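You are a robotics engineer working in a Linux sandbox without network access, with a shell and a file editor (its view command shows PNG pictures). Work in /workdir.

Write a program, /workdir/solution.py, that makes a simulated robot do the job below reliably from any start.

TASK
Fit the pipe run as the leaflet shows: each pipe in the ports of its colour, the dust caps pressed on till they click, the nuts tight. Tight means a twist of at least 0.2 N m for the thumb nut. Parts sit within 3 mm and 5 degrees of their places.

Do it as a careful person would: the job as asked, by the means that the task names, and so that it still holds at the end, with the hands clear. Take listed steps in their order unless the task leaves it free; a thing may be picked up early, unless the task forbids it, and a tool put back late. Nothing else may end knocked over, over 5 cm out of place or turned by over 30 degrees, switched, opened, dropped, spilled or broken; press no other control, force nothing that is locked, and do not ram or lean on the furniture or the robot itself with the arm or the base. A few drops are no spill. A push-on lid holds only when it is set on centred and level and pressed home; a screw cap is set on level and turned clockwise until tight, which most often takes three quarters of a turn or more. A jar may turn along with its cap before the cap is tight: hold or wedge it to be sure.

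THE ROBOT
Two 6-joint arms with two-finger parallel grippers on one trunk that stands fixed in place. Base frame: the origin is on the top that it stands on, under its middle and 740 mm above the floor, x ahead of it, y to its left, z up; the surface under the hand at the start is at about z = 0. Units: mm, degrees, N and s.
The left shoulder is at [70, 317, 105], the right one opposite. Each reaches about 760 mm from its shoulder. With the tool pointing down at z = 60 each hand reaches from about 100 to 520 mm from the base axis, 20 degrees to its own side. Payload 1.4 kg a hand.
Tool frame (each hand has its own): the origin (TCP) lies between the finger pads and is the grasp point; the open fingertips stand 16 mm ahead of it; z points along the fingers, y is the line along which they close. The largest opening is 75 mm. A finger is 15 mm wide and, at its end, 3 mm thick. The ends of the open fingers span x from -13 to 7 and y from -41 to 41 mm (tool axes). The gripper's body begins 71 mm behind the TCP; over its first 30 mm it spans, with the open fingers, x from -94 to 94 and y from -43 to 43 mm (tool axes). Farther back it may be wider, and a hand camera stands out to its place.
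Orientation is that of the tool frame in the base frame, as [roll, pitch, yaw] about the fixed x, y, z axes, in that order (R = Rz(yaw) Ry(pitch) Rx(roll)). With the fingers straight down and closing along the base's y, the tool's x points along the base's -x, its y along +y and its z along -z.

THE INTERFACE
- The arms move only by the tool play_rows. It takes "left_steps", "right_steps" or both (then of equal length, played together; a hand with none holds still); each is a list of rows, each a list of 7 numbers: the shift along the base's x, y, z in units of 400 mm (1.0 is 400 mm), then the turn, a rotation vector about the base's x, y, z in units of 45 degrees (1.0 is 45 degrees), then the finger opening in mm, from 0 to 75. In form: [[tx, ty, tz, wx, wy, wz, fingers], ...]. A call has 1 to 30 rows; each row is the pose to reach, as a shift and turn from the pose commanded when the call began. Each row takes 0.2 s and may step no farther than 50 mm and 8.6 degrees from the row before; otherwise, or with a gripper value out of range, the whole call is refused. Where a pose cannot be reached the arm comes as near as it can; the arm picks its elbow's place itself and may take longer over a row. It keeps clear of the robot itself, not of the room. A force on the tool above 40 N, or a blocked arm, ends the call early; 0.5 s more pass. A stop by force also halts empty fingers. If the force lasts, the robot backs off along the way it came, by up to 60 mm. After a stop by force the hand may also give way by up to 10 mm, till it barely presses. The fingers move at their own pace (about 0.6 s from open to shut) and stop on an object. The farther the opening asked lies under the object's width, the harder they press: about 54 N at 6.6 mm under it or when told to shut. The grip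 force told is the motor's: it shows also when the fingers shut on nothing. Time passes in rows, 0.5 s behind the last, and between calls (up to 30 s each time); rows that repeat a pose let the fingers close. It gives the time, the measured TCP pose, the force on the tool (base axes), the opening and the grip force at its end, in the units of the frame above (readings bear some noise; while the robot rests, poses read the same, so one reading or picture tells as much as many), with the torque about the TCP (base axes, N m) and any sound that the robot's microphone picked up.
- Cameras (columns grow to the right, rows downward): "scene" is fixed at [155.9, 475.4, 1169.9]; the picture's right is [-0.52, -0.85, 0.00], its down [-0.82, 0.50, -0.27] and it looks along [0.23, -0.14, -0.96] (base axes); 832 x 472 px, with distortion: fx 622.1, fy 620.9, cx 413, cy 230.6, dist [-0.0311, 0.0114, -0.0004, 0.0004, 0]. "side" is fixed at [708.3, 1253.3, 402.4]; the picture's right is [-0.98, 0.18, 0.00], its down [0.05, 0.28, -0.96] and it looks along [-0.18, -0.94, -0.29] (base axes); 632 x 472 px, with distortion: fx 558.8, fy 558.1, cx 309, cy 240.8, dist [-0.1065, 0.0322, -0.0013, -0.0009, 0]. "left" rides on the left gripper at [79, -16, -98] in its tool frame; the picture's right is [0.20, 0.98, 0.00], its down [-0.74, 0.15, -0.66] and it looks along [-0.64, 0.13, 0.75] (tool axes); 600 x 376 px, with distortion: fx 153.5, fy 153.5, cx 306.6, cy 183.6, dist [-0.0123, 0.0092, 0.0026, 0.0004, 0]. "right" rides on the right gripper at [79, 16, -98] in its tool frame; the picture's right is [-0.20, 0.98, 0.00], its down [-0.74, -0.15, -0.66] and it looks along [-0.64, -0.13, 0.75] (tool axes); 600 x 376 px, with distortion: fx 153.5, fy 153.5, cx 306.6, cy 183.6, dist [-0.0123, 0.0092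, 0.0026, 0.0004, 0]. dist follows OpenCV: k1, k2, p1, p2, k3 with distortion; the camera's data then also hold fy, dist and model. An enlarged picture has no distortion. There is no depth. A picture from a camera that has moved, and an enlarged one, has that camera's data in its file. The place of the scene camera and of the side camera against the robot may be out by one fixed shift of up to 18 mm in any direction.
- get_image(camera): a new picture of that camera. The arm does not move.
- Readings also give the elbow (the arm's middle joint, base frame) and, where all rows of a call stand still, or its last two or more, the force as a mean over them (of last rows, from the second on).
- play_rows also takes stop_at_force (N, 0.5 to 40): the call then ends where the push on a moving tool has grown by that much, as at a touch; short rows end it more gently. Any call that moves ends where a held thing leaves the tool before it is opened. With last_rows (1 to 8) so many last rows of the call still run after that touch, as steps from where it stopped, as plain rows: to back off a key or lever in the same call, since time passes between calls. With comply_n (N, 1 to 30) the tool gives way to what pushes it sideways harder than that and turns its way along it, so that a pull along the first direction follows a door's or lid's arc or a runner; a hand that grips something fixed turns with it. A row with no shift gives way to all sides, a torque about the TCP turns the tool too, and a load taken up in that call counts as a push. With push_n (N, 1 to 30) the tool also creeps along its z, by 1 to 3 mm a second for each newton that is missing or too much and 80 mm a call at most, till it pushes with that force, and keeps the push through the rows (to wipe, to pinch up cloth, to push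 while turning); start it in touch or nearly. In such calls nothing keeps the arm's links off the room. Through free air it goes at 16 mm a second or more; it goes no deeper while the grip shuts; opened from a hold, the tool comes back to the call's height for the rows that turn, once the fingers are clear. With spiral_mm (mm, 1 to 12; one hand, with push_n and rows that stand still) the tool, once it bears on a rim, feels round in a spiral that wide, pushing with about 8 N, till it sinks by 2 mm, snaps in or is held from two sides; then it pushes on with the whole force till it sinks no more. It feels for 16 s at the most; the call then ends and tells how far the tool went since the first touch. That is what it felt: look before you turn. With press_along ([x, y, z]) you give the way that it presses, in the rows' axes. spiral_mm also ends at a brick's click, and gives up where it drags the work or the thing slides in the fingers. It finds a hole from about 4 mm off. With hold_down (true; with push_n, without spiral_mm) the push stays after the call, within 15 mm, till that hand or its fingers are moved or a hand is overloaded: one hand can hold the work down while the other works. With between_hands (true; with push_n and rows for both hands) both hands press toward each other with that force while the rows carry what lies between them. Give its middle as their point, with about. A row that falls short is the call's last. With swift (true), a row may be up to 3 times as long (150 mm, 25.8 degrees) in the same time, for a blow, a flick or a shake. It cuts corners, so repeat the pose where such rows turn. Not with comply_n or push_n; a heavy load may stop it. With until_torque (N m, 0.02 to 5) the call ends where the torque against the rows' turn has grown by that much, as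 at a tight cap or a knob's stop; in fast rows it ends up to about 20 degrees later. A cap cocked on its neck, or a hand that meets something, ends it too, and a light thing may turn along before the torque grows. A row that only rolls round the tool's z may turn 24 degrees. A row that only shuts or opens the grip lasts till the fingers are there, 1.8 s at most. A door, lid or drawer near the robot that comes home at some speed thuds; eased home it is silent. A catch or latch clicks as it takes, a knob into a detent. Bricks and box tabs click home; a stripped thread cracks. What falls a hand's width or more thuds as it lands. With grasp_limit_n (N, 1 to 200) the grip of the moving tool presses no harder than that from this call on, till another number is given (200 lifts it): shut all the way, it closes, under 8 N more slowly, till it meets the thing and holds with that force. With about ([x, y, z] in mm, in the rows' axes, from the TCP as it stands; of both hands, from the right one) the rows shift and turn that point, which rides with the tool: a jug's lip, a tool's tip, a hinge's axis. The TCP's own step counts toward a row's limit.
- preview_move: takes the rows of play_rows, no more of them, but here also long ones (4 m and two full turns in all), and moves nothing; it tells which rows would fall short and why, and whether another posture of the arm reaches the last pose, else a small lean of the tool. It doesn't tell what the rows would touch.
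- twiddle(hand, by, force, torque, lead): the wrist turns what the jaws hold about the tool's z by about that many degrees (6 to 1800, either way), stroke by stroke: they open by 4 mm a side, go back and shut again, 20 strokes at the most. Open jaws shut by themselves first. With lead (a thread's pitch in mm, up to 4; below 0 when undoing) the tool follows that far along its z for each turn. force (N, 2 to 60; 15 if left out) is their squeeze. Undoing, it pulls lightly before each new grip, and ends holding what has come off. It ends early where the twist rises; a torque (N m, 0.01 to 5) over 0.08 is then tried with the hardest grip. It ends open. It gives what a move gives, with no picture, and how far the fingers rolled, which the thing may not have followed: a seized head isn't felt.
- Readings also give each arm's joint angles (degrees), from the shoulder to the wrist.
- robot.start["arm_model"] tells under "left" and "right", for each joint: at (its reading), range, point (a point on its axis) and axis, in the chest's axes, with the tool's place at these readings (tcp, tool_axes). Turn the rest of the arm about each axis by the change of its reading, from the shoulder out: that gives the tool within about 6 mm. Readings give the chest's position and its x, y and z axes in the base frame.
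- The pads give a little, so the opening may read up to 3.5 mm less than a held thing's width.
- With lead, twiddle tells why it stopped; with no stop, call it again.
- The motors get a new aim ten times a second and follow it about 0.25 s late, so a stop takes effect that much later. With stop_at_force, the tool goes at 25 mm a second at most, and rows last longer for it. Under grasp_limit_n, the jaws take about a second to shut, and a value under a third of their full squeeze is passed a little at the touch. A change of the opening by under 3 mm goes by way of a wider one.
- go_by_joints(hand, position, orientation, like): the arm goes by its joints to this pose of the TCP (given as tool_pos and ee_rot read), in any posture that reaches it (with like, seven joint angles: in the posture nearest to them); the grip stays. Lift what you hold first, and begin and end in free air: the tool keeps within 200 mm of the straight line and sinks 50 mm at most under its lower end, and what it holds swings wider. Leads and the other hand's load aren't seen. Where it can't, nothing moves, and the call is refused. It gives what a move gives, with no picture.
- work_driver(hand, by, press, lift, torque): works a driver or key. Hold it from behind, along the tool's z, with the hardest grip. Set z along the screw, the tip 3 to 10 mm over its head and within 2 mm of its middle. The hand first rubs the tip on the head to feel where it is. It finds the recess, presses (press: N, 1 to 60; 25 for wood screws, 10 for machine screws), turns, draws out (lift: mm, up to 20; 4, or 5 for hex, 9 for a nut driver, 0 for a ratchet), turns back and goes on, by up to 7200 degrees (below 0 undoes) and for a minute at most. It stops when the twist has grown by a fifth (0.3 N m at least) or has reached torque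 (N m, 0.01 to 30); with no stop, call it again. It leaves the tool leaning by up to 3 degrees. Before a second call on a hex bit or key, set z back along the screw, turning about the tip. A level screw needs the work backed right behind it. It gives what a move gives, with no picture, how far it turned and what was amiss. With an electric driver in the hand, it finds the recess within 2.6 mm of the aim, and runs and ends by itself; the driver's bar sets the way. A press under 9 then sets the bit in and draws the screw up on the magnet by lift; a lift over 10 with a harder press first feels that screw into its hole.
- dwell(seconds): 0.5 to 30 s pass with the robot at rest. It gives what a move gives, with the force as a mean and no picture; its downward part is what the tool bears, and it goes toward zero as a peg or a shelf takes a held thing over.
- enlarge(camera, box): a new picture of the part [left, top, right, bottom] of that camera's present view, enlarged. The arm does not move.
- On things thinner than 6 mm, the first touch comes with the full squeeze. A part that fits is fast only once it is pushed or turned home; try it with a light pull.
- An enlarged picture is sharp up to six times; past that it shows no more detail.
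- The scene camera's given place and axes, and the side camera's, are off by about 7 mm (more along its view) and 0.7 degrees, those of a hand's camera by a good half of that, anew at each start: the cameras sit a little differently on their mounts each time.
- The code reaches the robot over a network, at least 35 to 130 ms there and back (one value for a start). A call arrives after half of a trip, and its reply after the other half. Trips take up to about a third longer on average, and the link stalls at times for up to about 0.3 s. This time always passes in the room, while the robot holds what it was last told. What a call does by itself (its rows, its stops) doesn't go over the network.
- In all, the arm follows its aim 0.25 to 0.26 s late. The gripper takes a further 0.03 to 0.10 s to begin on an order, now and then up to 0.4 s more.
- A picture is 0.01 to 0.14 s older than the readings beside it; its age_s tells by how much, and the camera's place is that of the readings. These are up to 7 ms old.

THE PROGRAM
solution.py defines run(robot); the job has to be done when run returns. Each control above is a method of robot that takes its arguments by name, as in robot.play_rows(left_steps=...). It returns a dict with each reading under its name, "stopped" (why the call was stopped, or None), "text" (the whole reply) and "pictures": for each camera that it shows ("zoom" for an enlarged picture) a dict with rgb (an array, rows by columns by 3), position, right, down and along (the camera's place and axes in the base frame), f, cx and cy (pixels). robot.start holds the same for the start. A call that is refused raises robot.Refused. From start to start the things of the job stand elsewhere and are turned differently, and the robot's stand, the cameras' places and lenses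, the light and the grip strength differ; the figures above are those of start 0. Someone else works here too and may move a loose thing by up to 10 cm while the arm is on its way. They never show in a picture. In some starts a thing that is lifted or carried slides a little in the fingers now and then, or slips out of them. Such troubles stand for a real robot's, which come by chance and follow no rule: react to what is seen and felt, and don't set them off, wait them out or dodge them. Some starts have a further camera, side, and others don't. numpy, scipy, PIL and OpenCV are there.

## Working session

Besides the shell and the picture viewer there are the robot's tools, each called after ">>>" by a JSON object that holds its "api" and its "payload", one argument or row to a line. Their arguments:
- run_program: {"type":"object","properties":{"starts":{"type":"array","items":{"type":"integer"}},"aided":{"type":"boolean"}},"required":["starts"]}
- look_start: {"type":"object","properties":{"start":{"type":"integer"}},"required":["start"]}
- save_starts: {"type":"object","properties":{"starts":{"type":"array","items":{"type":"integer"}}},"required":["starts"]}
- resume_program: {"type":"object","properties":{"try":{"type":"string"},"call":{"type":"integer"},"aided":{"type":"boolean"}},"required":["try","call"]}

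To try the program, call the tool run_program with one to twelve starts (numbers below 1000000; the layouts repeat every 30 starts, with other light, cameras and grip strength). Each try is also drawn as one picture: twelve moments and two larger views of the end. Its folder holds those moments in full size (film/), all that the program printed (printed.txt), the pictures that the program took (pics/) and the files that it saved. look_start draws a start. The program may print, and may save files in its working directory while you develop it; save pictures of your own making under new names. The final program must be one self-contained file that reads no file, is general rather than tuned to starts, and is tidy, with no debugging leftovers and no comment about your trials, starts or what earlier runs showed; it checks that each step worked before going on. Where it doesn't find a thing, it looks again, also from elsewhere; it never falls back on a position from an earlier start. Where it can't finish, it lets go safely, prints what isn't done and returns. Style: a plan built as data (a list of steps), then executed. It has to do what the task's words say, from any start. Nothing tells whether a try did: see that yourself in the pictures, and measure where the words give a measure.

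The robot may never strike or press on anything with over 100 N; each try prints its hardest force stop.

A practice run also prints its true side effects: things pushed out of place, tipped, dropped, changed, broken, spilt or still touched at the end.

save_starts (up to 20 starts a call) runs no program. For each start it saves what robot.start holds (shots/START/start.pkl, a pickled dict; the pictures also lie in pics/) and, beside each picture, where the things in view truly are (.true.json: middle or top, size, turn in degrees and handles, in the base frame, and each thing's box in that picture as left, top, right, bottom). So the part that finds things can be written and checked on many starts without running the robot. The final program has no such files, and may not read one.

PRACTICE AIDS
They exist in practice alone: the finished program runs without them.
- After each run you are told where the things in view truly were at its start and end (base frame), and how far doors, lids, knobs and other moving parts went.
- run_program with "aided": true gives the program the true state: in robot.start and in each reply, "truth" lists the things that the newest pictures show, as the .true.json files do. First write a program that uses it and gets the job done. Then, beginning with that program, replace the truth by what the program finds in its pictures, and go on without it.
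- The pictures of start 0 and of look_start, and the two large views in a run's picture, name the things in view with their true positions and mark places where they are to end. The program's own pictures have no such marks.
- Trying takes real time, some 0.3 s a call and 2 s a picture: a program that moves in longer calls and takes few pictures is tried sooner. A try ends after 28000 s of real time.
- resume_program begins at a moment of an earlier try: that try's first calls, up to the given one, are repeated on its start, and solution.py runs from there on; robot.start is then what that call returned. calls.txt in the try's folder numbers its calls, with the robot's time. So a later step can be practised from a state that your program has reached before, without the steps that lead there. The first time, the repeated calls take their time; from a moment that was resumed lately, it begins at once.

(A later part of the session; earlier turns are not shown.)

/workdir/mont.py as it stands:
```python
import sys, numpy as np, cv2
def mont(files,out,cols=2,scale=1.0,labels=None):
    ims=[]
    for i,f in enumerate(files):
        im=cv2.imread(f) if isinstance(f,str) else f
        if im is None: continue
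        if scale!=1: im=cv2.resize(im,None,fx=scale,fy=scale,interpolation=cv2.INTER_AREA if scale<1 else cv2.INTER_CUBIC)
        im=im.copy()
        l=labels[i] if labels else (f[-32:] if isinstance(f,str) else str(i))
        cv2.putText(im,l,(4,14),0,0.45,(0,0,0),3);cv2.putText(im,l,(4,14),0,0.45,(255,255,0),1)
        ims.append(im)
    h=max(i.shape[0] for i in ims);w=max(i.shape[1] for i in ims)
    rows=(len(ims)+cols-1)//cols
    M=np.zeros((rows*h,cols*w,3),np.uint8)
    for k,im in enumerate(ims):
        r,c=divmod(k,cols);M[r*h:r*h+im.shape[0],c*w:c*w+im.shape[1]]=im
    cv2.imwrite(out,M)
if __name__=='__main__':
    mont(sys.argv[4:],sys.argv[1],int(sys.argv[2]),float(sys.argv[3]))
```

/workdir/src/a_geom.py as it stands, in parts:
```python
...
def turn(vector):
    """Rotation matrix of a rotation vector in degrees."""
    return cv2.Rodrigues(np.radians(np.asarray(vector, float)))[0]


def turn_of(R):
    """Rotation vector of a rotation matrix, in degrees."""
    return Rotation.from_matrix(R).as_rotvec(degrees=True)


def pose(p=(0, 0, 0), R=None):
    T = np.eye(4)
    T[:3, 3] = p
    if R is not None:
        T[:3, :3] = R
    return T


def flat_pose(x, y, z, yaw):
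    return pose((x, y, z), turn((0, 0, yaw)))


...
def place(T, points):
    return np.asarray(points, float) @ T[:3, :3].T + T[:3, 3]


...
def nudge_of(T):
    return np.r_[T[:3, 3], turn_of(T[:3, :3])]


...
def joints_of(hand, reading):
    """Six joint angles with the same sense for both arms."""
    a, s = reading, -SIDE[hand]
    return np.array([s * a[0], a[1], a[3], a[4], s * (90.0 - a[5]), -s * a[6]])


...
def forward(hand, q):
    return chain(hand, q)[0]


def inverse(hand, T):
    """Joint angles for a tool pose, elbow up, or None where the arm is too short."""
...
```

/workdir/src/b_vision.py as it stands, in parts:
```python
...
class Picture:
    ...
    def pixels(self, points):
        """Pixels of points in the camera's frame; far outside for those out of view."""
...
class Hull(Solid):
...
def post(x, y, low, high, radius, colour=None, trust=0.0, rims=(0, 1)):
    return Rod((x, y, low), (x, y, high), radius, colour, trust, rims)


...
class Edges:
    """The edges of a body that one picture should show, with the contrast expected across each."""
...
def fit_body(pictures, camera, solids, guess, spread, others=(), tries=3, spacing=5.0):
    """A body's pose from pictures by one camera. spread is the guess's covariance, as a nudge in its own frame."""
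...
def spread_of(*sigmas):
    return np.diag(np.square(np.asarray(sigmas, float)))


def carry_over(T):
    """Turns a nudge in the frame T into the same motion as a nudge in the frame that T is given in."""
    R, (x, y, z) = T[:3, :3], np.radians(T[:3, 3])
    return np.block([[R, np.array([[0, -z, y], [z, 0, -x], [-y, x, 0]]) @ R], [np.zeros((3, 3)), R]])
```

```bash
cd /workdir; cat > src/c_models.py <<'EOF'


# ---------------------------------------------------------------- what the things look like

RGB = {"red": (188, 62, 56), "yellow": (224, 193, 60), "blue": (62, 96, 181), "green": (59, 144, 84),
       "purple": (127, 77, 164), "grey": (135, 138, 141), "plate": (135, 158, 87), "dark": (50, 50, 50),
       "black": (47, 47, 48), "brown": (143, 94, 64), "cream": (218, 214, 188), "cap": (180, 45, 38),
       "nut": (175, 178, 180), "brass": (130, 92, 40), "finger": (55, 53, 50)}

PLATE_TOP, PORT_TOP, PORT_FLOOR, NIPPLE_TOP, PEDESTAL_TOP, STUD_TOP = 12.0, 33.0, 18.0, 45.3, 39.0, 106.5
PORTS = {"red": (105.0, -30.0), "yellow": (105.0, 0.0), "blue": (105.0, 30.0),
         "green": (148.0, -15.0), "purple": (148.0, 15.0)}
NIPPLE, STUD = (148.0, 61.0), (45.0, 56.0)
BLOCK_HEIGHT = {"black": 18.0, "brown": 24.0, "cream": 16.0}
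LOWER_GROOVES, UPPER_GROOVES = (-30.0, 0.0, 30.0), (-15.0, 15.0)
GROOVES = {"black": ((), LOWER_GROOVES), "brown": (LOWER_GROOVES, UPPER_GROOVES), "cream": (UPPER_GROOVES, ())}
PIPE_RADIUS, BEND = 6.0, 18.0


def base_solids():
    solids = [box((-180, 180), (-95, 95), (0, PLATE_TOP), RGB["plate"], lambda p: 0.5 * (p[:, 2] > 11.9))]
    for end in (-1, 1):
        solids.append(box((end * 88, end * 168), (-78, 78), (PLATE_TOP, PORT_TOP), RGB["grey"],
                          lambda p: 1.0 * (p[:, 2] > PLATE_TOP + 0.1)))
        solids.append(box((end * 34, end * 56), (-68, 68), (PLATE_TOP, PEDESTAL_TOP), RGB["plate"],
                          lambda p: 0.5 * (p[:, 2] > PLATE_TOP + 0.1)))
        for colour, (x, y) in PORTS.items():
            solids.append(post(end * x, y, PORT_TOP, PORT_TOP + 0.3, 12.0, RGB[colour], 2.0, rims=(1,)))
            solids.append(post(end * x, y, PORT_TOP, PORT_TOP + 0.35, 6.8, RGB["dark"], 1.0, rims=(1,)))
        for side in (-1, 1):
            solids.append(post(end * NIPPLE[0], side * NIPPLE[1], PORT_TOP, NIPPLE_TOP - 2, 6.0, RGB["brass"], 0.7, (0,)))
            solids.append(post(end * STUD[0], side * STUD[1], PEDESTAL_TOP, STUD_TOP - 1, 4.0, None, 0.5, ()))
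    return solids


def block_solids(colour):
    """The long side runs along x, with the origin in the middle of the underside."""
    height = BLOCK_HEIGHT[colour]

    def trust(p):
        grooved = np.zeros(len(p), bool)
        for level, grooves in zip((0.0, height), GROOVES[colour]):
            for x in grooves:
                grooved |= (np.abs(p[:, 0] - x) < 7) & (np.abs(p[:, 2] - level) < 0.1)
        return np.where(grooved, 0.0, np.where(p[:, 2] < 0.1, 0.6, 1.0))
    holes = [post(x, 0, height - 1, height + 0.05, 4.6, 0.45 * np.array(RGB[colour]), 1.5, (1,)) for x in (-STUD[1], STUD[1])]
    return [box((-68, 68), (-11, 11), (0, height), RGB[colour], trust)] + holes


def pipe_height(colour):
    return 39.0 if PORTS[colour][0] < 120 else 63.0


def pipe_solids(colour):
    """The bar runs along x, with the origin in the middle of its axis and the legs below."""
    half, height = PORTS[colour][0], pipe_height(colour)
    marks = np.array([-half + 21, -half + 45, -25, 25, half - 45, half - 21])
    marks = np.r_[BEND - half, marks, half - BEND]
    solids = []
    for k in range(7):
        band = k % 2 == 1
        solids.append(Rod((marks[k], 0, 0), (marks[k + 1], 0, 0), PIPE_RADIUS + 0.2 * band,
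                          RGB[colour] if band else None, 1.5 if band else 0.8, (0, 1) if band else ()))
    for end in (-1, 1):
        arc = [(end * (half - BEND + BEND * np.sin(a)), 0, BEND * (np.cos(a) - 1)) for a in np.linspace(0, np.pi / 2, 5)]
        solids += [Rod(a, b, PIPE_RADIUS, None, 0.8, ()) for a, b in zip(arc, arc[1:])]
        solids.append(post(end * half, 0, -height, -BEND, PIPE_RADIUS, None, 1.2, (0,)))
    return solids


def cap_solids():
    return [post(0, 0, 0, 18, 9.0, RGB["cap"], 1.0)]


def nut_solids():
    return [post(0, 0, 6, 20, 13.0, RGB["nut"], 1.0), post(0, 0, 0, 6, 8.0, RGB["nut"]),
            post(0, 0, 19, 20.05, 4.0, RGB["dark"], 2.0, (1,))]


def finger_solids(opening):
    """The fingers and the gripper's body in the tool's frame."""
    solids = [box((-94, 20), (-60, 60), (-110, -71), RGB["finger"])]
    for side in (-1, 1):
        outline = [(x, y, z) for z, xs, ys in ((16, (-8, 7), (0, 3)), (-71, (-70, 12), (0, 30))) for x in xs for y in ys]
        solids.append(Hull([(x, side * (y + opening / 2), z) for x, y, z in outline], RGB["finger"]))
    return solids


def camera_mount(hand):
    s = SIDE[hand]
    axes = np.array([[0.203 * s, -0.7385, -0.6431], [0.9792, 0.153 * s, 0.1332 * s], [0.0, -0.6567, 0.7541]])
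    return pose((78.7, -16.3 * s, -98.4), Rotation.from_matrix(axes).as_matrix())
EOF
cat > dev.py <<'EOF'
import pickle,sys,json,glob,time,os
for f in sorted(glob.glob('/workdir/src/[a-y]_*.py')): exec(compile(open(f).read(),f,'exec'))
from mont import mont
np.set_printoptions(precision=2,suppress=True,linewidth=200)
def load(f):
    f=f[:-4] if f.endswith('.png') else f
    c=json.load(open(f+'.json'));c['rgb']=cv2.imread(f+'.png')[...,::-1].copy();return c
def draw(p,camera,solids,T,others=(),scale=2,im=None,col=(255,0,255),spacing=5):
    if im is None: im=cv2.resize(p.rgb[...,::-1],None,fx=scale,fy=scale,interpolation=cv2.INTER_CUBIC)
    e=Edges(p,camera,solids,T,others,spacing)
    if len(e.points):
      for u,v in p.pixels(place(inv(camera)@T,e.points)): cv2.circle(im,(int(((u+.5)*scale-.5)*16),int(((v+.5)*scale-.5)*16)),12,col,-1,cv2.LINE_AA,4)
    return im
EOF
cat > t1.py <<'EOF'
from dev import *
log=pickle.load(open('runs/003_start1/log.pkl','rb'))
B=base_solids();F=flat_pose(306,240,0,-90);M=camera_mount('left')
ims=[]
for r,d in log:
    p=Picture(d);cam=p.given;tool=cam@inv(M)
    oth=[(finger_solids(75),tool)]
    A=carry_over(inv(F)@cam);S=A@spread_of(8,8,8,2.5,2.5,2.5)@A.T
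    t=time.time();fit=fit_body([p],cam,B,F,S,oth);
    tc=F@inv(fit.pose)@cam
    print('%.2fs'%(time.time()-t),'%.2f %.0f'%(fit.support,fit.count),tool[:3,3],nudge_of(inv(tool)@tc@inv(M)))
    ims.append(draw(p,cam,B,fit.pose,oth,scale=1.5)[:330])
mont(ims[::2],'v/a.png',2)
EOF
python3 t1.py
```

```text
0.40s 0.61 720 [383.21 293.86 151.39] [ -1.02 -39.25   8.5    0.77   1.25  -3.39]
0.35s 0.63 790 [379.5  240.57 153.81] [ -0.55 -36.12   7.57   0.47   1.55  -3.01]
0.54s 0.63 733 [338.56 240.44 159.35] [  1.14 -36.29   6.79   0.43   1.66  -3.38]
0.50s 0.65 791 [341.15 139.38 160.84] [ -1.69 -34.69   9.64  -0.66   1.23  -2.93]
0.42s 0.64 761 [341.53 338.23 159.72] [  2.1  -41.81   7.92   1.06   1.59  -3.87]
0.42s 0.60 574 [339.91 244.6  159.03] [ 26.11 -26.19   7.69  -0.83   1.23  -2.73]
0.33s 0.60 663 [339.35 238.45 159.14] [39.81 -0.65  8.32 -1.33  0.07 -2.24]
0.24s 0.62 509 [331.06 143.53 158.32] [33.97 -6.36  8.45 -1.11 -0.54 -3.19]
0.36s 0.63 766 [337.7  339.34 159.61] [  2.42 -41.96   7.63   0.97   1.27  -4.36]
0.24s 0.64 541 [337.06 343.51 159.16] [-36.02 -10.54   8.14   2.19  -0.1   -4.31]
0.38s 0.67 598 [341.98 244.54 159.81] [-25.54 -24.8    7.43   0.91   1.05  -2.34]
0.21s 0.64 666 [375.55 237.89 189.16] [  3.24 -38.82   9.53   0.37   2.09  -2.7 ]
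0.05s 0.47 90 [394.07 242.32 247.09] [ 12.23 -22.65   0.02   3.85   1.65  -3.25]
0.29s 0.59 458 [383.9  147.98 200.73] [ -1.29 -36.39   0.24  -0.61   1.02  -2.32]
0.24s 0.64 513 [379.56 353.66 199.36] [  6.43 -35.92  20.23  -0.01   1.04  -5.03]
0.35s 0.63 738 [382.19 248.02 162.64] [ -0.71 -38.18   9.41   0.96   1.4   -3.15]
```

View /workdir/v/a.png

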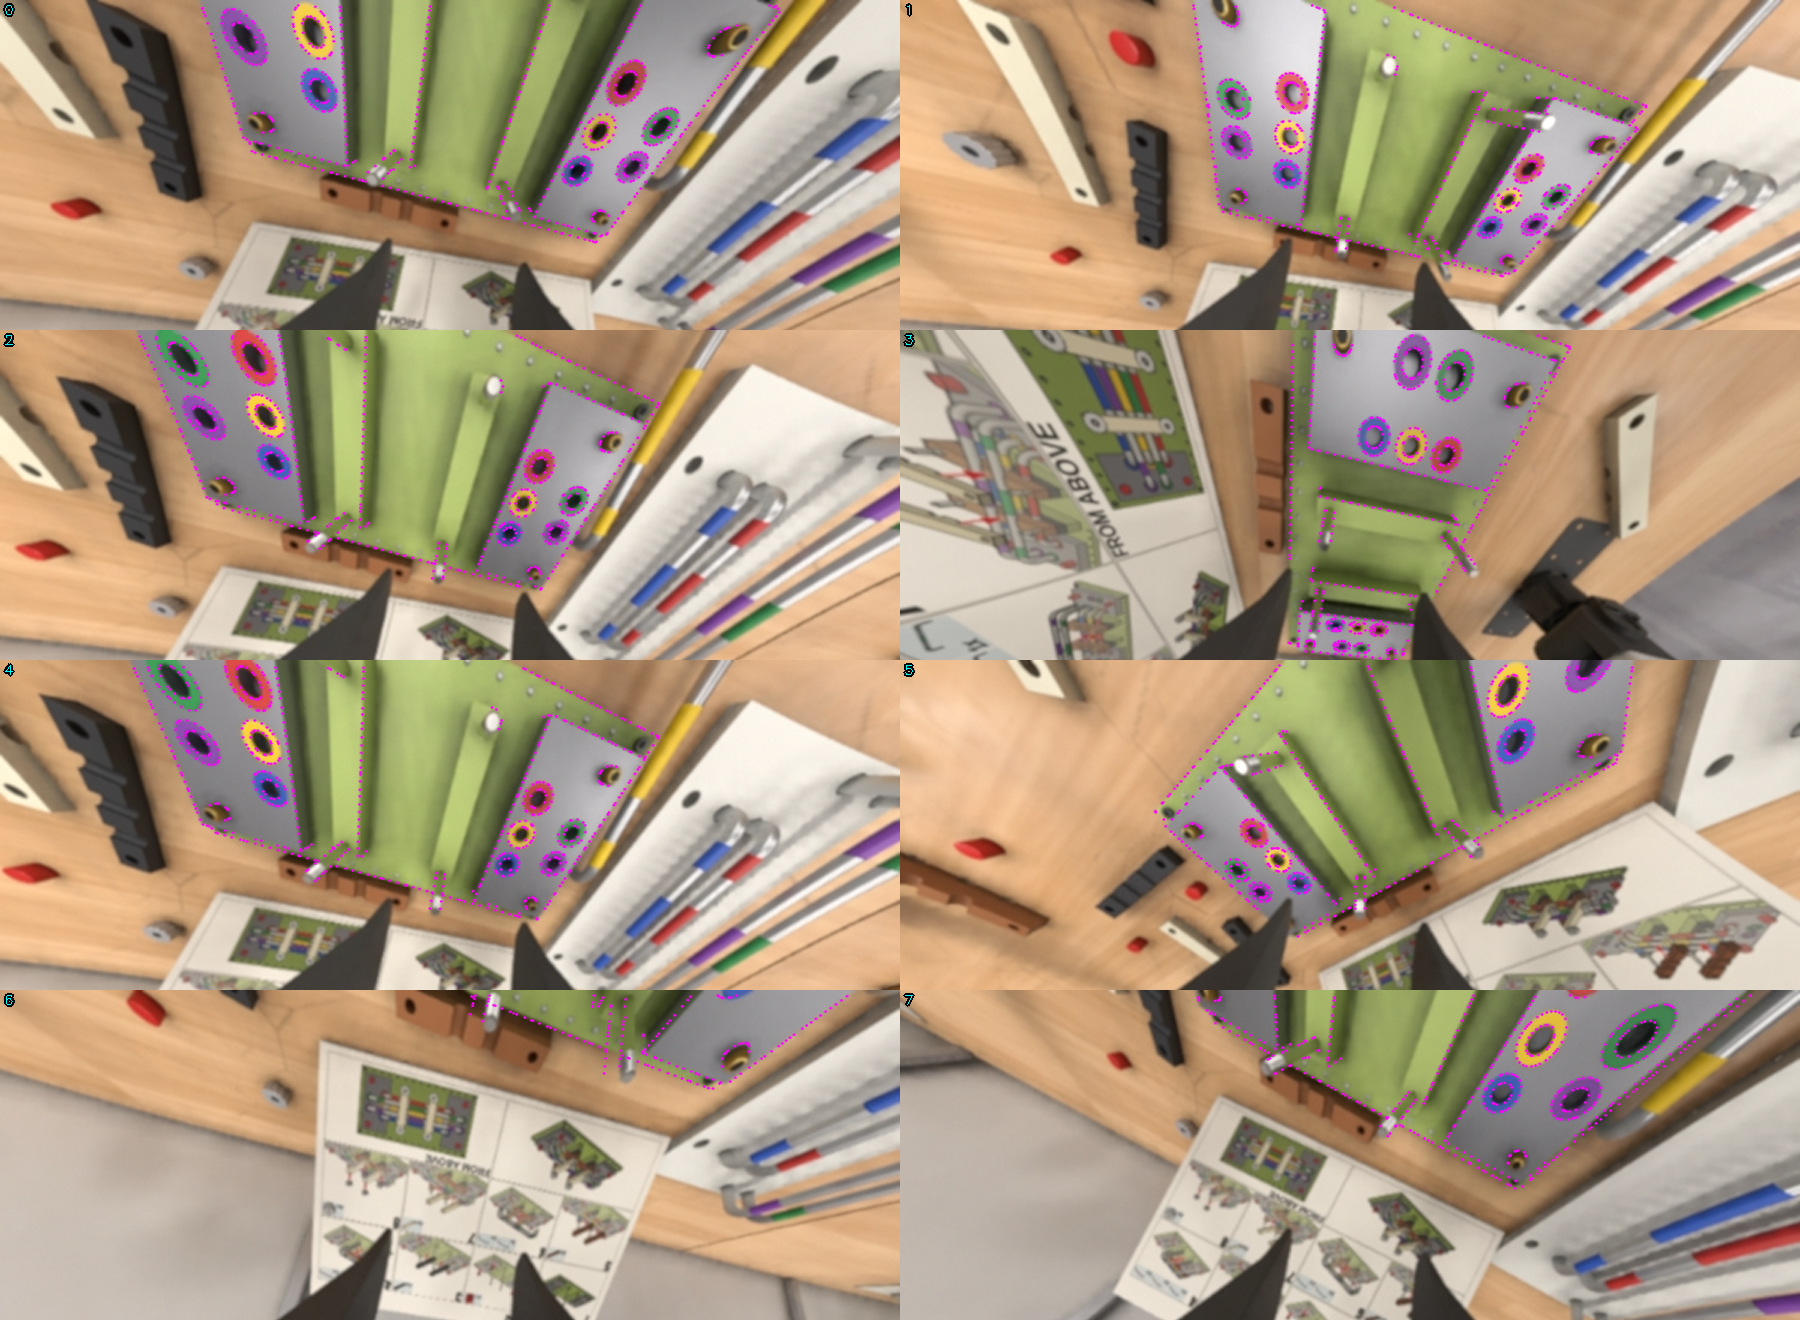

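```bash
cd /workdir; cat > build.py <<'EOF'
import sys,glob
# python3 build.py [experiment.py]: library + experiment (or the real run) -> solution.py
src=''.join(open(f).read() for f in sorted(glob.glob('/workdir/src/[a-y]_*.py')))
src+=open(sys.argv[1] if len(sys.argv)>1 else '/workdir/src/z_run.py').read()
open('/workdir/solution.py','w').write(src);compile(src,'solution.py','exec');print(len(src.splitlines()),'lines')
EOF
cat > e2.py <<'EOF'

import pickle,time
np.set_printoptions(precision=2,suppress=True,linewidth=200)
def run(robot):
    s=robot.start
    h='left' if s['pictures']['scene']['position'][1]>0 else 'right'
    y0=280 if h=='left' else -230
    T=pose((330,y0,135),TOOL_DOWN)
    r=robot.go_by_joints(hand=h,position=list(T[:3,3]),orientation=list(Rotation.from_matrix(T[:3,:3]).as_euler('xyz',degrees=True)))
    print(r['text'])
    cmd=[T];log=[]
    def goq(q,pic=True,hold=1,tag=''):
        T0=cmd[0];q0=inverse(h,T0);T1=forward(h,q)
        n=int(max(1,np.ceil(np.linalg.norm(T1[:3,3]-T0[:3,3])/30),np.ceil(np.linalg.norm(turn_of(T1[:3,:3]@T0[:3,:3].T))/6.5)))
        rows=[]
        for k in range(1,n+1):
            Tk=forward(h,q0+(q-q0)*k/n)
            rows.append(list((Tk[:3,3]-T0[:3,3])/400)+list(turn_of(Tk[:3,:3]@T0[:3,:3].T)/45)+[75])
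        r=robot.play_rows(**{h+'_steps':rows+rows[-1:]*hold});cmd[0]=T1
        d=robot.get_image(camera=h)['pictures'][h] if pic else None
        log.append(dict(h=h,tag=tag,cmd=q,r={k:v for k,v in r.items() if k!='pictures'},pic=d))
        if r['stopped']: print(r['text'])
    q0=inverse(h,T)
    step=np.array([.25,.25,.25,.7,.7,.7])*[1,1,-1,-1,1,1]
    for k in list(range(0,7))+list(range(5,-7,-1))+list(range(-5,7))+[4,6,2,0]:
        goq(q0+k*step,tag='ramp')
    rng=np.random.default_rng(1);n=0
    while n<40:
        T=pose((rng.uniform(250,390),y0+rng.uniform(-150,150),rng.uniform(145,190)),turn((rng.uniform(-12,12),rng.uniform(-15,10),0))@turn((0,0,rng.uniform(-90,90)))@TOOL_DOWN)
        q=inverse(h,T)
        if q is None or (q>JOINT_HIGH-4).any() or (q<JOINT_LOW+4).any(): continue
        c=(T@camera_mount(h))[:3,3]
        if np.dot(-T[:2,0],np.array([306,y0])-c[:2])<30: continue
        goq(q,tag='rand');n+=1
    pickle.dump(log,open('log.pkl','wb'))
EOF
python3 build.py e2.py
```

```text
587 lines
```

>>> {"api": "run_program", "payload": {
  "starts": [1,3,10,13]
}}

```text
start 1: the program ran to its end; ended at 149 s after 151 calls; force stops 0; side effects: none; picture: runs/004_start1/film.png
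truly, at the start (base frame, mm): red banded pipe middle [342.0, 595.0, 27.0], turned 0.0 degrees; yellow banded pipe middle [226.0, 455.0, 23.0], turned 6.0 degrees; blue banded pipe middle [342.0, 558.0, 27.0], turned 0.0 degrees; green banded pipe middle [342.0, 669.0, 39.0], turned 0.0 degrees; purple banded pipe middle [342.0, 632.0, 39.0], turned 0.0 degrees; black clamp block middle [242.0, 0.0, 9.0], turned 178.0 degrees; black clamp block middle [401.0, 31.0, 9.0], turned -103.0 degrees; brown clamp block middle [135.0, -180.0, 12.0], turned -87.0 degrees; brown clamp block middle [419.0, 230.0, 12.0], turned 179.0 degrees; cream clamp block middle [84.0, 159.0, 8.0], turned -129.0 degrees; cream clamp block middle [358.0, -29.0, 8.0], turned -92.0 degrees; thumb nut middle [65.0, -57.0, 10.0], turned 111.0 degrees; thumb nut middle [391.0, -223.0, 10.0], turned -130.0 degrees; thumb nut middle [395.0, -96.0, 10.0], turned 103.0 degrees; thumb nut middle [569.0, -7.0, 10.0], turned 68.0 degrees; dust cap middle [514.0, -92.0, 9.0], turned 143.0 degrees
truly, at the end (base frame, mm): red banded pipe middle [342.0, 595.0, 27.0], turned 0.0 degrees; yellow banded pipe middle [226.0, 455.0, 23.0], turned 6.0 degrees; blue banded pipe middle [342.0, 558.0, 27.0], turned 0.0 degrees; green banded pipe middle [342.0, 669.0, 39.0], turned 0.0 degrees; purple banded pipe middle [342.0, 632.0, 39.0], turned 0.0 degrees; black clamp block middle [242.0, 0.0, 9.0], turned 178.0 degrees; black clamp block middle [401.0, 31.0, 9.0], turned -103.0 degrees; brown clamp block middle [135.0, -180.0, 12.0], turned -87.0 degrees; brown clamp block middle [419.0, 230.0, 12.0], turned 179.0 degrees; cream clamp block middle [84.0, 159.0, 8.0], turned -129.0 degrees; cream clamp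 block middle [358.0, -29.0, 8.0], turned -92.0 degrees; thumb nut middle [65.0, -57.0, 10.0], turned 111.0 degrees; thumb nut middle [391.0, -223.0, 10.0], turned -130.0 degrees; thumb nut middle [395.0, -96.0, 10.0], turned 103.0 degrees; thumb nut middle [569.0, -7.0, 10.0], turned 68.0 degrees; dust cap middle [514.0, -92.0, 9.0], turned 143.0 degrees
t: 1.0
left_tool_pos: [336.0, 283.7, 137.1]
left_ee_rot: [179.8, 0.7, 179.4]
left_force: [2.0, 0.7, 3.0]
left_moment: [0.07, -0.14, -0.05]
left_grip_width: 74.9
left_grasp_force: 0.1
left_joint angles: [3.1, 10.0, 0.0, 90.9, 78.5, 90.2, 2.5]
left_elbow: [125.4, 294.4, 365.5]
right_tool_pos: [397.4, -294.3, 126.8]
right_ee_rot: [179.3, -0.3, 179.9]
right_force: [1.0, -0.2, -0.5]
right_moment: [-0.01, 0.01, 0.02]
right_grip_width: 75.0
right_grasp_force: 0.0
right_joint angles: [0.5, 25.0, 0.0, 73.7, 81.6, 89.3, 0.7]
right_elbow: [192.5, -301.1, 343.2]
chest position: [0.2, 0.0, 104.9]
chest axes: [[1.0, 0.0, 0.0], [0.0, 1.0, 0.0], [0.0, 0.0, 1.0]]

start 3: the program ran to its end; ended at 154 s after 151 calls; force stops 0; side effects: none; picture: runs/004_start3/film.png
truly, at the start (base frame, mm): red banded pipe middle [429.0, 243.0, 23.0], turned 163.0 degrees; yellow banded pipe middle [257.0, -54.0, 25.0], turned -156.0 degrees; blue banded pipe middle [342.0, 58.0, 27.0], turned 0.0 degrees; green banded pipe middle [342.0, 169.0, 39.0], turned 0.0 degrees; purple banded pipe middle [342.0, 132.0, 39.0], turned 0.0 degrees; black clamp block middle [261.0, -469.0, 9.0], turned -110.0 degrees; black clamp block middle [320.0, -590.0, 9.0], turned 180.0 degrees; brown clamp block middle [101.0, -427.0, 12.0], turned -104.0 degrees; brown clamp block middle [450.0, -532.0, 12.0], turned -94.0 degrees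; cream clamp block middle [143.0, -569.0, 8.0], turned 20.0 degrees; cream clamp block middle [507.0, -653.0, 8.0], turned -149.0 degrees; thumb nut middle [414.0, -707.0, 10.0], turned 152.0 degrees; thumb nut middle [342.0, -706.0, 10.0], turned 92.0 degrees; thumb nut middle [182.0, -286.0, 10.0], turned -157.0 degrees; thumb nut middle [422.0, -400.0, 10.0], turned -28.0 degrees; dust cap middle [152.0, -674.0, 9.0], turned 24.0 degrees
truly, at the end (base frame, mm): red banded pipe middle [429.0, 243.0, 23.0], turned 163.0 degrees; yellow banded pipe middle [257.0, -54.0, 25.0], turned -156.0 degrees; blue banded pipe middle [342.0, 58.0, 27.0], turned 0.0 degrees; green banded pipe middle [342.0, 169.0, 39.0], turned 0.0 degrees; purple banded pipe middle [342.0, 132.0, 39.0], turned 0.0 degrees; black clamp block middle [261.0, -469.0, 9.0], turned -110.0 degrees; black clamp block middle [320.0, -590.0, 9.0], turned 180.0 degrees; brown clamp block middle [101.0, -427.0, 12.0], turned -104.0 degrees; brown clamp block middle [450.0, -532.0, 12.0], turned -94.0 degrees; cream clamp block middle [143.0, -569.0, 8.0], turned 20.0 degrees; cream clamp block middle [507.0, -653.0, 8.0], turned -149.0 degrees; thumb nut middle [414.0, -707.0, 10.0], turned 152.0 degrees; thumb nut middle [342.0, -706.0, 10.0], turned 92.0 degrees; thumb nut middle [182.0, -286.0, 10.0], turned -157.0 degrees; thumb nut middle [422.0, -400.0, 10.0], turned -28.0 degrees; dust cap middle [152.0, -674.0, 9.0], turned 24.0 degrees
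t: 1.0
left_tool_pos: [397.3, 293.0, 125.1]
left_ee_rot: [-179.2, -0.3, 180.0]
left_force: [-0.1, -0.6, 0.2]
left_moment: [-0.02, 0.03, 0.01]
left_grip_width: 75.4
left_grasp_force: 0.0
left_joint angles: [0.7, 24.9, 0.0, 74.2, 81.2, 89.2, 0.7]
left_elbow: [189.0, 296.1, 344.3]
right_tool_pos: [330.0, -230.5, 138.3]
right_ee_rot: [179.5, -0.6, -178.1]
right_force: [3.1, 0.6, 3.6]
right_moment: [-0.01, -0.03, 0.05]
right_grip_width: 75.1
right_grasp_force: 0.1
right_joint angles: [12.4, 11.5, 0.0, 89.1, 80.0, 89.4, 10.6]
right_elbow: [129.8, -284.4, 364.2]
chest position: [-0.2, -0.1, 104.9]
chest axes: [[1.0, 0.0, 0.0], [0.0, 1.0, 0.0], [0.0, 0.0, 1.0]]

start 10: the program ran to its end; ended at 150 s after 151 calls; force stops 0; side effects: none; picture: runs/004_start10/film.png
truly, at the start (base frame, mm): red banded pipe middle [256.0, -88.0, 25.0], turned -146.0 degrees; yellow banded pipe middle [356.0, 229.0, 23.0], turned -18.0 degrees; blue banded pipe middle [342.0, 58.0, 27.0], turned 0.0 degrees; green banded pipe middle [342.0, 169.0, 39.0], turned 0.0 degrees; purple banded pipe middle [342.0, 132.0, 39.0], turned 0.0 degrees; black clamp block middle [154.0, -432.0, 9.0], turned -100.0 degrees; black clamp block middle [496.0, -735.0, 9.0], turned 61.0 degrees; brown clamp block middle [257.0, -502.0, 12.0], turned -90.0 degrees; brown clamp block middle [432.0, -421.0, 12.0], turned 156.0 degrees; cream clamp block middle [72.0, -584.0, 8.0], turned 180.0 degrees; cream clamp block middle [322.0, -567.0, 8.0], turned -97.0 degrees; thumb nut middle [156.0, -367.0, 10.0], turned -117.0 degrees; thumb nut middle [266.0, -627.0, 10.0], turned -135.0 degrees; thumb nut middle [362.0, -650.0, 10.0], turned 116.0 degrees; thumb nut middle [464.0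, -646.0, 10.0], turned 36.0 degrees; dust cap middle [281.0, -681.0, 9.0], turned 141.0 degrees
truly, at the end (base frame, mm): red banded pipe middle [256.0, -88.0, 25.0], turned -146.0 degrees; yellow banded pipe middle [356.0, 229.0, 23.0], turned -18.0 degrees; blue banded pipe middle [342.0, 58.0, 27.0], turned 0.0 degrees; green banded pipe middle [342.0, 169.0, 39.0], turned 0.0 degrees; purple banded pipe middle [342.0, 132.0, 39.0], turned 0.0 degrees; black clamp block middle [154.0, -432.0, 9.0], turned -100.0 degrees; black clamp block middle [496.0, -735.0, 9.0], turned 61.0 degrees; brown clamp block middle [257.0, -502.0, 12.0], turned -90.0 degrees; brown clamp block middle [432.0, -421.0, 12.0], turned 156.0 degrees; cream clamp block middle [72.0, -584.0, 8.0], turned 180.0 degrees; cream clamp block middle [322.0, -567.0, 8.0], turned -97.0 degrees; thumb nut middle [156.0, -367.0, 10.0], turned -117.0 degrees; thumb nut middle [266.0, -627.0, 10.0], turned -135.0 degrees; thumb nut middle [362.0, -650.0, 10.0], turned 116.0 degrees; thumb nut middle [464.0, -646.0, 10.0], turned 36.0 degrees; dust cap middle [281.0, -681.0, 9.0], turned 141.0 degrees
t: 1.0
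left_tool_pos: [397.4, 294.3, 107.5]
left_ee_rot: [-179.4, -0.3, -179.7]
left_force: [0.2, -0.6, 0.3]
left_moment: [-0.01, -0.02, 0.0]
left_grip_width: 75.0
left_grasp_force: 0.0
left_joint angles: [0.6, 24.7, 0.0, 78.6, 77.0, 89.4, 0.9]
left_elbow: [190.5, 297.9, 342.9]
right_tool_pos: [329.8, -231.8, 137.4]
right_ee_rot: [179.6, -1.0, -178.2]
right_force: [3.8, 0.1, 3.6]
right_moment: [-0.04, -0.01, 0.05]
right_grip_width: 75.0
right_grasp_force: 0.0
right_joint angles: [12.3, 11.7, 0.0, 89.0, 80.2, 89.4, 10.4]
right_elbow: [132.1, -280.2, 363.3]
chest position: [-0.2, 0.0, 104.9]
chest axes: [[1.0, 0.0, 0.0], [0.0, 1.0, 0.0], [0.0, 0.0, 1.0]]

start 13: the program ran to its end; ended at 145 s after 151 calls; force stops 0; side effects: none; picture: runs/004_start13/film.png
truly, at the start (base frame, mm): red banded pipe middle [253.0, 309.0, 25.0], turned -134.0 degrees; yellow banded pipe middle [342.0, 421.0, 27.0], turned 0.0 degrees; blue banded pipe middle [342.0, 458.0, 27.0], turned 0.0 degrees; green banded pipe middle [342.0, 569.0, 39.0], turned 0.0 degrees; purple banded pipe middle [342.0, 532.0, 39.0], turned 0.0 degrees; black clamp block middle [101.0, 22.0, 9.0], turned -153.0 degrees; black clamp block middle [375.0, -72.0, 9.0], turned -167.0 degrees; brown clamp block middle [256.0, -107.0, 12.0], turned -85.0 degrees; brown clamp block middle [502.0, -118.0, 12.0], turned -89.0 degrees; cream clamp block middle [28.0, -134.0, 8.0], turned -81.0 degrees; cream clamp block middle [425.0, -337.0, 8.0], turned -4.0 degrees; thumb nut middle [242.0, -165.0, 10.0], turned 130.0 degrees; thumb nut middle [351.0, -309.0, 10.0], turned 172.0 degrees; thumb nut middle [284.0, -298.0, 10.0], turned 94.0 degrees; thumb nut middle [524.0, -252.0,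 10.0], turned 12.0 degrees; dust cap middle [133.0, -133.0, 9.0], turned -49.0 degrees
truly, at the end (base frame, mm): red banded pipe middle [253.0, 309.0, 25.0], turned -134.0 degrees; yellow banded pipe middle [342.0, 421.0, 27.0], turned 0.0 degrees; blue banded pipe middle [342.0, 458.0, 27.0], turned 0.0 degrees; green banded pipe middle [342.0, 569.0, 39.0], turned 0.0 degrees; purple banded pipe middle [342.0, 532.0, 39.0], turned 0.0 degrees; black clamp block middle [101.0, 22.0, 9.0], turned -153.0 degrees; black clamp block middle [375.0, -72.0, 9.0], turned -167.0 degrees; brown clamp block middle [256.0, -107.0, 12.0], turned -85.0 degrees; brown clamp block middle [502.0, -118.0, 12.0], turned -89.0 degrees; cream clamp block middle [28.0, -134.0, 8.0], turned -81.0 degrees; cream clamp block middle [425.0, -337.0, 8.0], turned -4.0 degrees; thumb nut middle [242.0, -165.0, 10.0], turned 130.0 degrees; thumb nut middle [351.0, -309.0, 10.0], turned 172.0 degrees; thumb nut middle [284.0, -298.0, 10.0], turned 94.0 degrees; thumb nut middle [524.0, -252.0, 10.0], turned 12.0 degrees; dust cap middle [133.0, -133.0, 9.0], turned -49.0 degrees
t: 0.9
left_tool_pos: [334.2, 280.2, 137.6]
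left_ee_rot: [-179.2, 0.4, 179.4]
left_force: [2.0, 0.0, 3.6]
left_moment: [-0.02, -0.12, -0.06]
left_grip_width: 75.0
left_grasp_force: 0.1
left_joint angles: [3.3, 9.8, 0.0, 91.0, 78.8, 89.2, 2.7]
left_elbow: [124.5, 297.1, 368.8]
right_tool_pos: [397.6, -294.0, 124.6]
right_ee_rot: [179.2, -0.7, 179.8]
right_force: [-0.3, 0.2, -0.1]
right_moment: [-0.02, -0.01, -0.02]
right_grip_width: 75.3
right_grasp_force: 0.1
right_joint angles: [0.5, 25.4, 0.0, 73.7, 81.7, 89.2, 0.8]
right_elbow: [191.4, -298.8, 340.8]
chest position: [0.2, 0.1, 105.1]
chest axes: [[1.0, 0.0, 0.0], [0.0, 1.0, 0.0], [0.0, 0.0, 1.0]]
```

```bash
cd /workdir; ls runs; head -12 runs/004*/printed.txt
```

```text
002_start0
003_start1
004_start1
004_start10
004_start13
004_start3
==> runs/004_start1/printed.txt <==
t: 1.0
left_tool_pos: [336.0, 283.7, 137.1]
left_ee_rot: [179.8, 0.7, 179.4]
left_force: [2.0, 0.7, 3.0]
left_moment: [0.07, -0.14, -0.05]
left_grip_width: 74.9
left_grasp_force: 0.1
left_joint angles: [3.1, 10.0, 0.0, 90.9, 78.5, 90.2, 2.5]
left_elbow: [125.4, 294.4, 365.5]
right_tool_pos: [397.4, -294.3, 126.8]
right_ee_rot: [179.3, -0.3, 179.9]
right_force: [1.0, -0.2, -0.5]

==> runs/004_start10/printed.txt <==
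t: 1.0
left_tool_pos: [397.4, 294.3, 107.5]
left_ee_rot: [-179.4, -0.3, -179.7]
left_force: [0.2, -0.6, 0.3]
left_moment: [-0.01, -0.02, 0.0]
left_grip_width: 75.0
left_grasp_force: 0.0
left_joint angles: [0.6, 24.7, 0.0, 78.6, 77.0, 89.4, 0.9]
left_elbow: [190.5, 297.9, 342.9]
right_tool_pos: [329.8, -231.8, 137.4]
right_ee_rot: [179.6, -1.0, -178.2]
right_force: [3.8, 0.1, 3.6]

==> runs/004_start13/printed.txt <==
t: 0.9
left_tool_pos: [334.2, 280.2, 137.6]
left_ee_rot: [-179.2, 0.4, 179.4]
left_force: [2.0, 0.0, 3.6]
left_moment: [-0.02, -0.12, -0.06]
left_grip_width: 75.0
left_grasp_force: 0.1
left_joint angles: [3.3, 9.8, 0.0, 91.0, 78.8, 89.2, 2.7]
left_elbow: [124.5, 297.1, 368.8]
right_tool_pos: [397.6, -294.0, 124.6]
right_ee_rot: [179.2, -0.7, 179.8]
right_force: [-0.3, 0.2, -0.1]

==> runs/004_start3/printed.txt <==
t: 1.0
left_tool_pos: [397.3, 293.0, 125.1]
left_ee_rot: [-179.2, -0.3, 180.0]
left_force: [-0.1, -0.6, 0.2]
left_moment: [-0.02, 0.03, 0.01]
left_grip_width: 75.4
left_grasp_force: 0.0
left_joint angles: [0.7, 24.9, 0.0, 74.2, 81.2, 89.2, 0.7]
left_elbow: [189.0, 296.1, 344.3]
right_tool_pos: [330.0, -230.5, 138.3]
right_ee_rot: [179.5, -0.6, -178.1]
right_force: [3.1, 0.6, 3.6]
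```

```bash
cd /workdir; cat > t2.py <<'EOF'
from dev import *
B=base_solids()
FS={1:(306,275),3:(306,-225),10:(306,-225),13:(306,175)}
out={}
for s in FS:
    log=pickle.load(open(f'runs/004_start{s}/log.pkl','rb'));h=log[0]['h'];M=camera_mount(h)
    F=flat_pose(*FS[s],0,-90);rows=[];E=np.eye(4)
    for l in log:
        p=Picture(l['pic']);cam=p.given@E;tool=cam@inv(M)
        A=carry_over(inv(F)@cam);S=A@spread_of(8,8,8,2.,2.,2.)@A.T
        fit=fit_body([p],cam,B,F,S,[(finger_solids(75),tool)],tries=2)
        tc=F@inv(fit.pose)@cam
        if not rows: E=inv(p.given)@tc
        A=carry_over(inv(fit.pose)@cam)
        r=l['r']
        rows.append(dict(h=h,tag=l['tag'],cmd=l['cmd'],q=joints_of(h,r[h+'_joint angles']),qc=inverse(h,p.given@inv(M)),qp=inverse(h,pose(r[h+'_tool_pos'],Rotation.from_euler('xyz',r[h+'_ee_rot'],degrees=True).as_matrix())),cam=inv(F)@tc,info=A.T@fit.info@A,sup=fit.support,n=fit.count,force=r[h+'_force'],mom=r[h+'_moment']))
    out[s]=rows;print(s,np.round([r['sup'] for r in rows[::5]],2))
pickle.dump(out,open('cal.pkl','wb'))
EOF
python3 t2.py; cat > t3.py <<'EOF'
from dev import *
import matplotlib; matplotlib.use('Agg')
import matplotlib.pyplot as plt
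D=pickle.load(open('cal.pkl','rb'))
fig,ax=plt.subplots(4,6,figsize=(18,11))
for i,s in enumerate(D):
    R=[r for r in D[s] if r['tag']=='ramp'];h=R[0]['h'];F=flat_pose(306,{1:275,3:-225,10:-225,13:175}[s],0,-90)
    c=np.array([r['cmd'] for r in R]);q=np.array([r['q'] for r in R]);qc=np.array([r['qc'] for r in R])
    qt=np.array([inverse(h,F@r['cam']@inv(camera_mount(h))) for r in R]);qt-=(qt-qc).mean(0)
    for j in range(6):
        ax[i,j].plot(c[:,j]-c[0,j],q[:,j]-c[0,j],'.-',c[:,j]-c[0,j],qc[:,j]-c[0,j],'.-',c[:,j]-c[0,j],qt[:,j]-c[0,j],'.-',lw=.7);ax[i,j].grid()
plt.tight_layout();plt.savefig('v/a.png',dpi=90)
EOF
python3 t3.py
```

```text
1 [0.64 0.63 0.62 0.65 0.68 0.65 0.64 0.66 0.63 0.62 0.65 0.68 0.67 0.67 0.68]
3 [0.76 0.76 0.76 0.76 0.77 0.77 0.75 0.76 0.73 0.75 0.73 0.79 0.73 0.79 0.77]
10 [0.63 0.64 0.64 0.64 0.64 0.64 0.64 0.66 0.6  0.62 0.66 0.69 0.64 0.66 0.66]
13 [0.71 0.7  0.68 0.72 0.71 0.71 0.7  0.66 0.67 0.67 0.69 0.71 0.69 0.7  0.69]Traceback (most recent call last):
  File "/workdir/t3.py", line 2, in <module>
    import matplotlib; matplotlib.use('Agg')
    ^^^^^^^^^^^^^^^^^
ModuleNotFoundError: No module named 'matplotlib'
```

```bash
cd /workdir; cat >> dev.py <<'EOF'
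def plot(series,w=300,h=260,title='',line=True):
    im=np.full((h,w,3),255,np.uint8);X=np.concatenate([s[0] for s in series]);Y=np.concatenate([s[1] for s in series])
    x0,x1,y0,y1=X.min(),X.max()+1e-9,Y.min(),Y.max()+1e-9
    for (x,y),c in zip(series,[(200,0,0),(0,140,255),(0,150,0),(0,0,220),(150,0,150),(0,0,0)]):
        P=np.c_[10+(np.array(x)-x0)/(x1-x0)*(w-20),h-25-(np.array(y)-y0)/(y1-y0)*(h-45)].astype(np.int32)
        if line: cv2.polylines(im,[P],False,c,1,cv2.LINE_AA)
        for p in P: cv2.circle(im,tuple(map(int,p)),2,c,-1)
    cv2.putText(im,f'{title} x {x0:.2f}..{x1:.2f} y {y0:.2f}..{y1:.2f}',(3,h-6),0,.4,(0,0,0),1,cv2.LINE_AA);return im
EOF
cat > t3.py <<'EOF'
from dev import *
D=pickle.load(open('cal.pkl','rb'));ims=[]
for i,s in enumerate(D):
    R=[r for r in D[s] if r['tag']=='ramp'];h=R[0]['h'];F=flat_pose(306,{1:275,3:-225,10:-225,13:175}[s],0,-90)
    c=np.array([r['cmd'] for r in R]);q=np.array([r['q'] for r in R]);qc=np.array([r['qc'] for r in R])
    qt=np.array([inverse(h,F@r['cam']@inv(camera_mount(h))) for r in R]);qt-=(qt-qc).mean(0)
    for j in range(6):
        ims.append(plot([(c[:,j]-c[0,j],y[:,j]-c[0,j]) for y in (q,qc,qt)]))
mont(ims,'v/a.png',6)
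EOF
python3 t3.py
```

```text
(no output)
```

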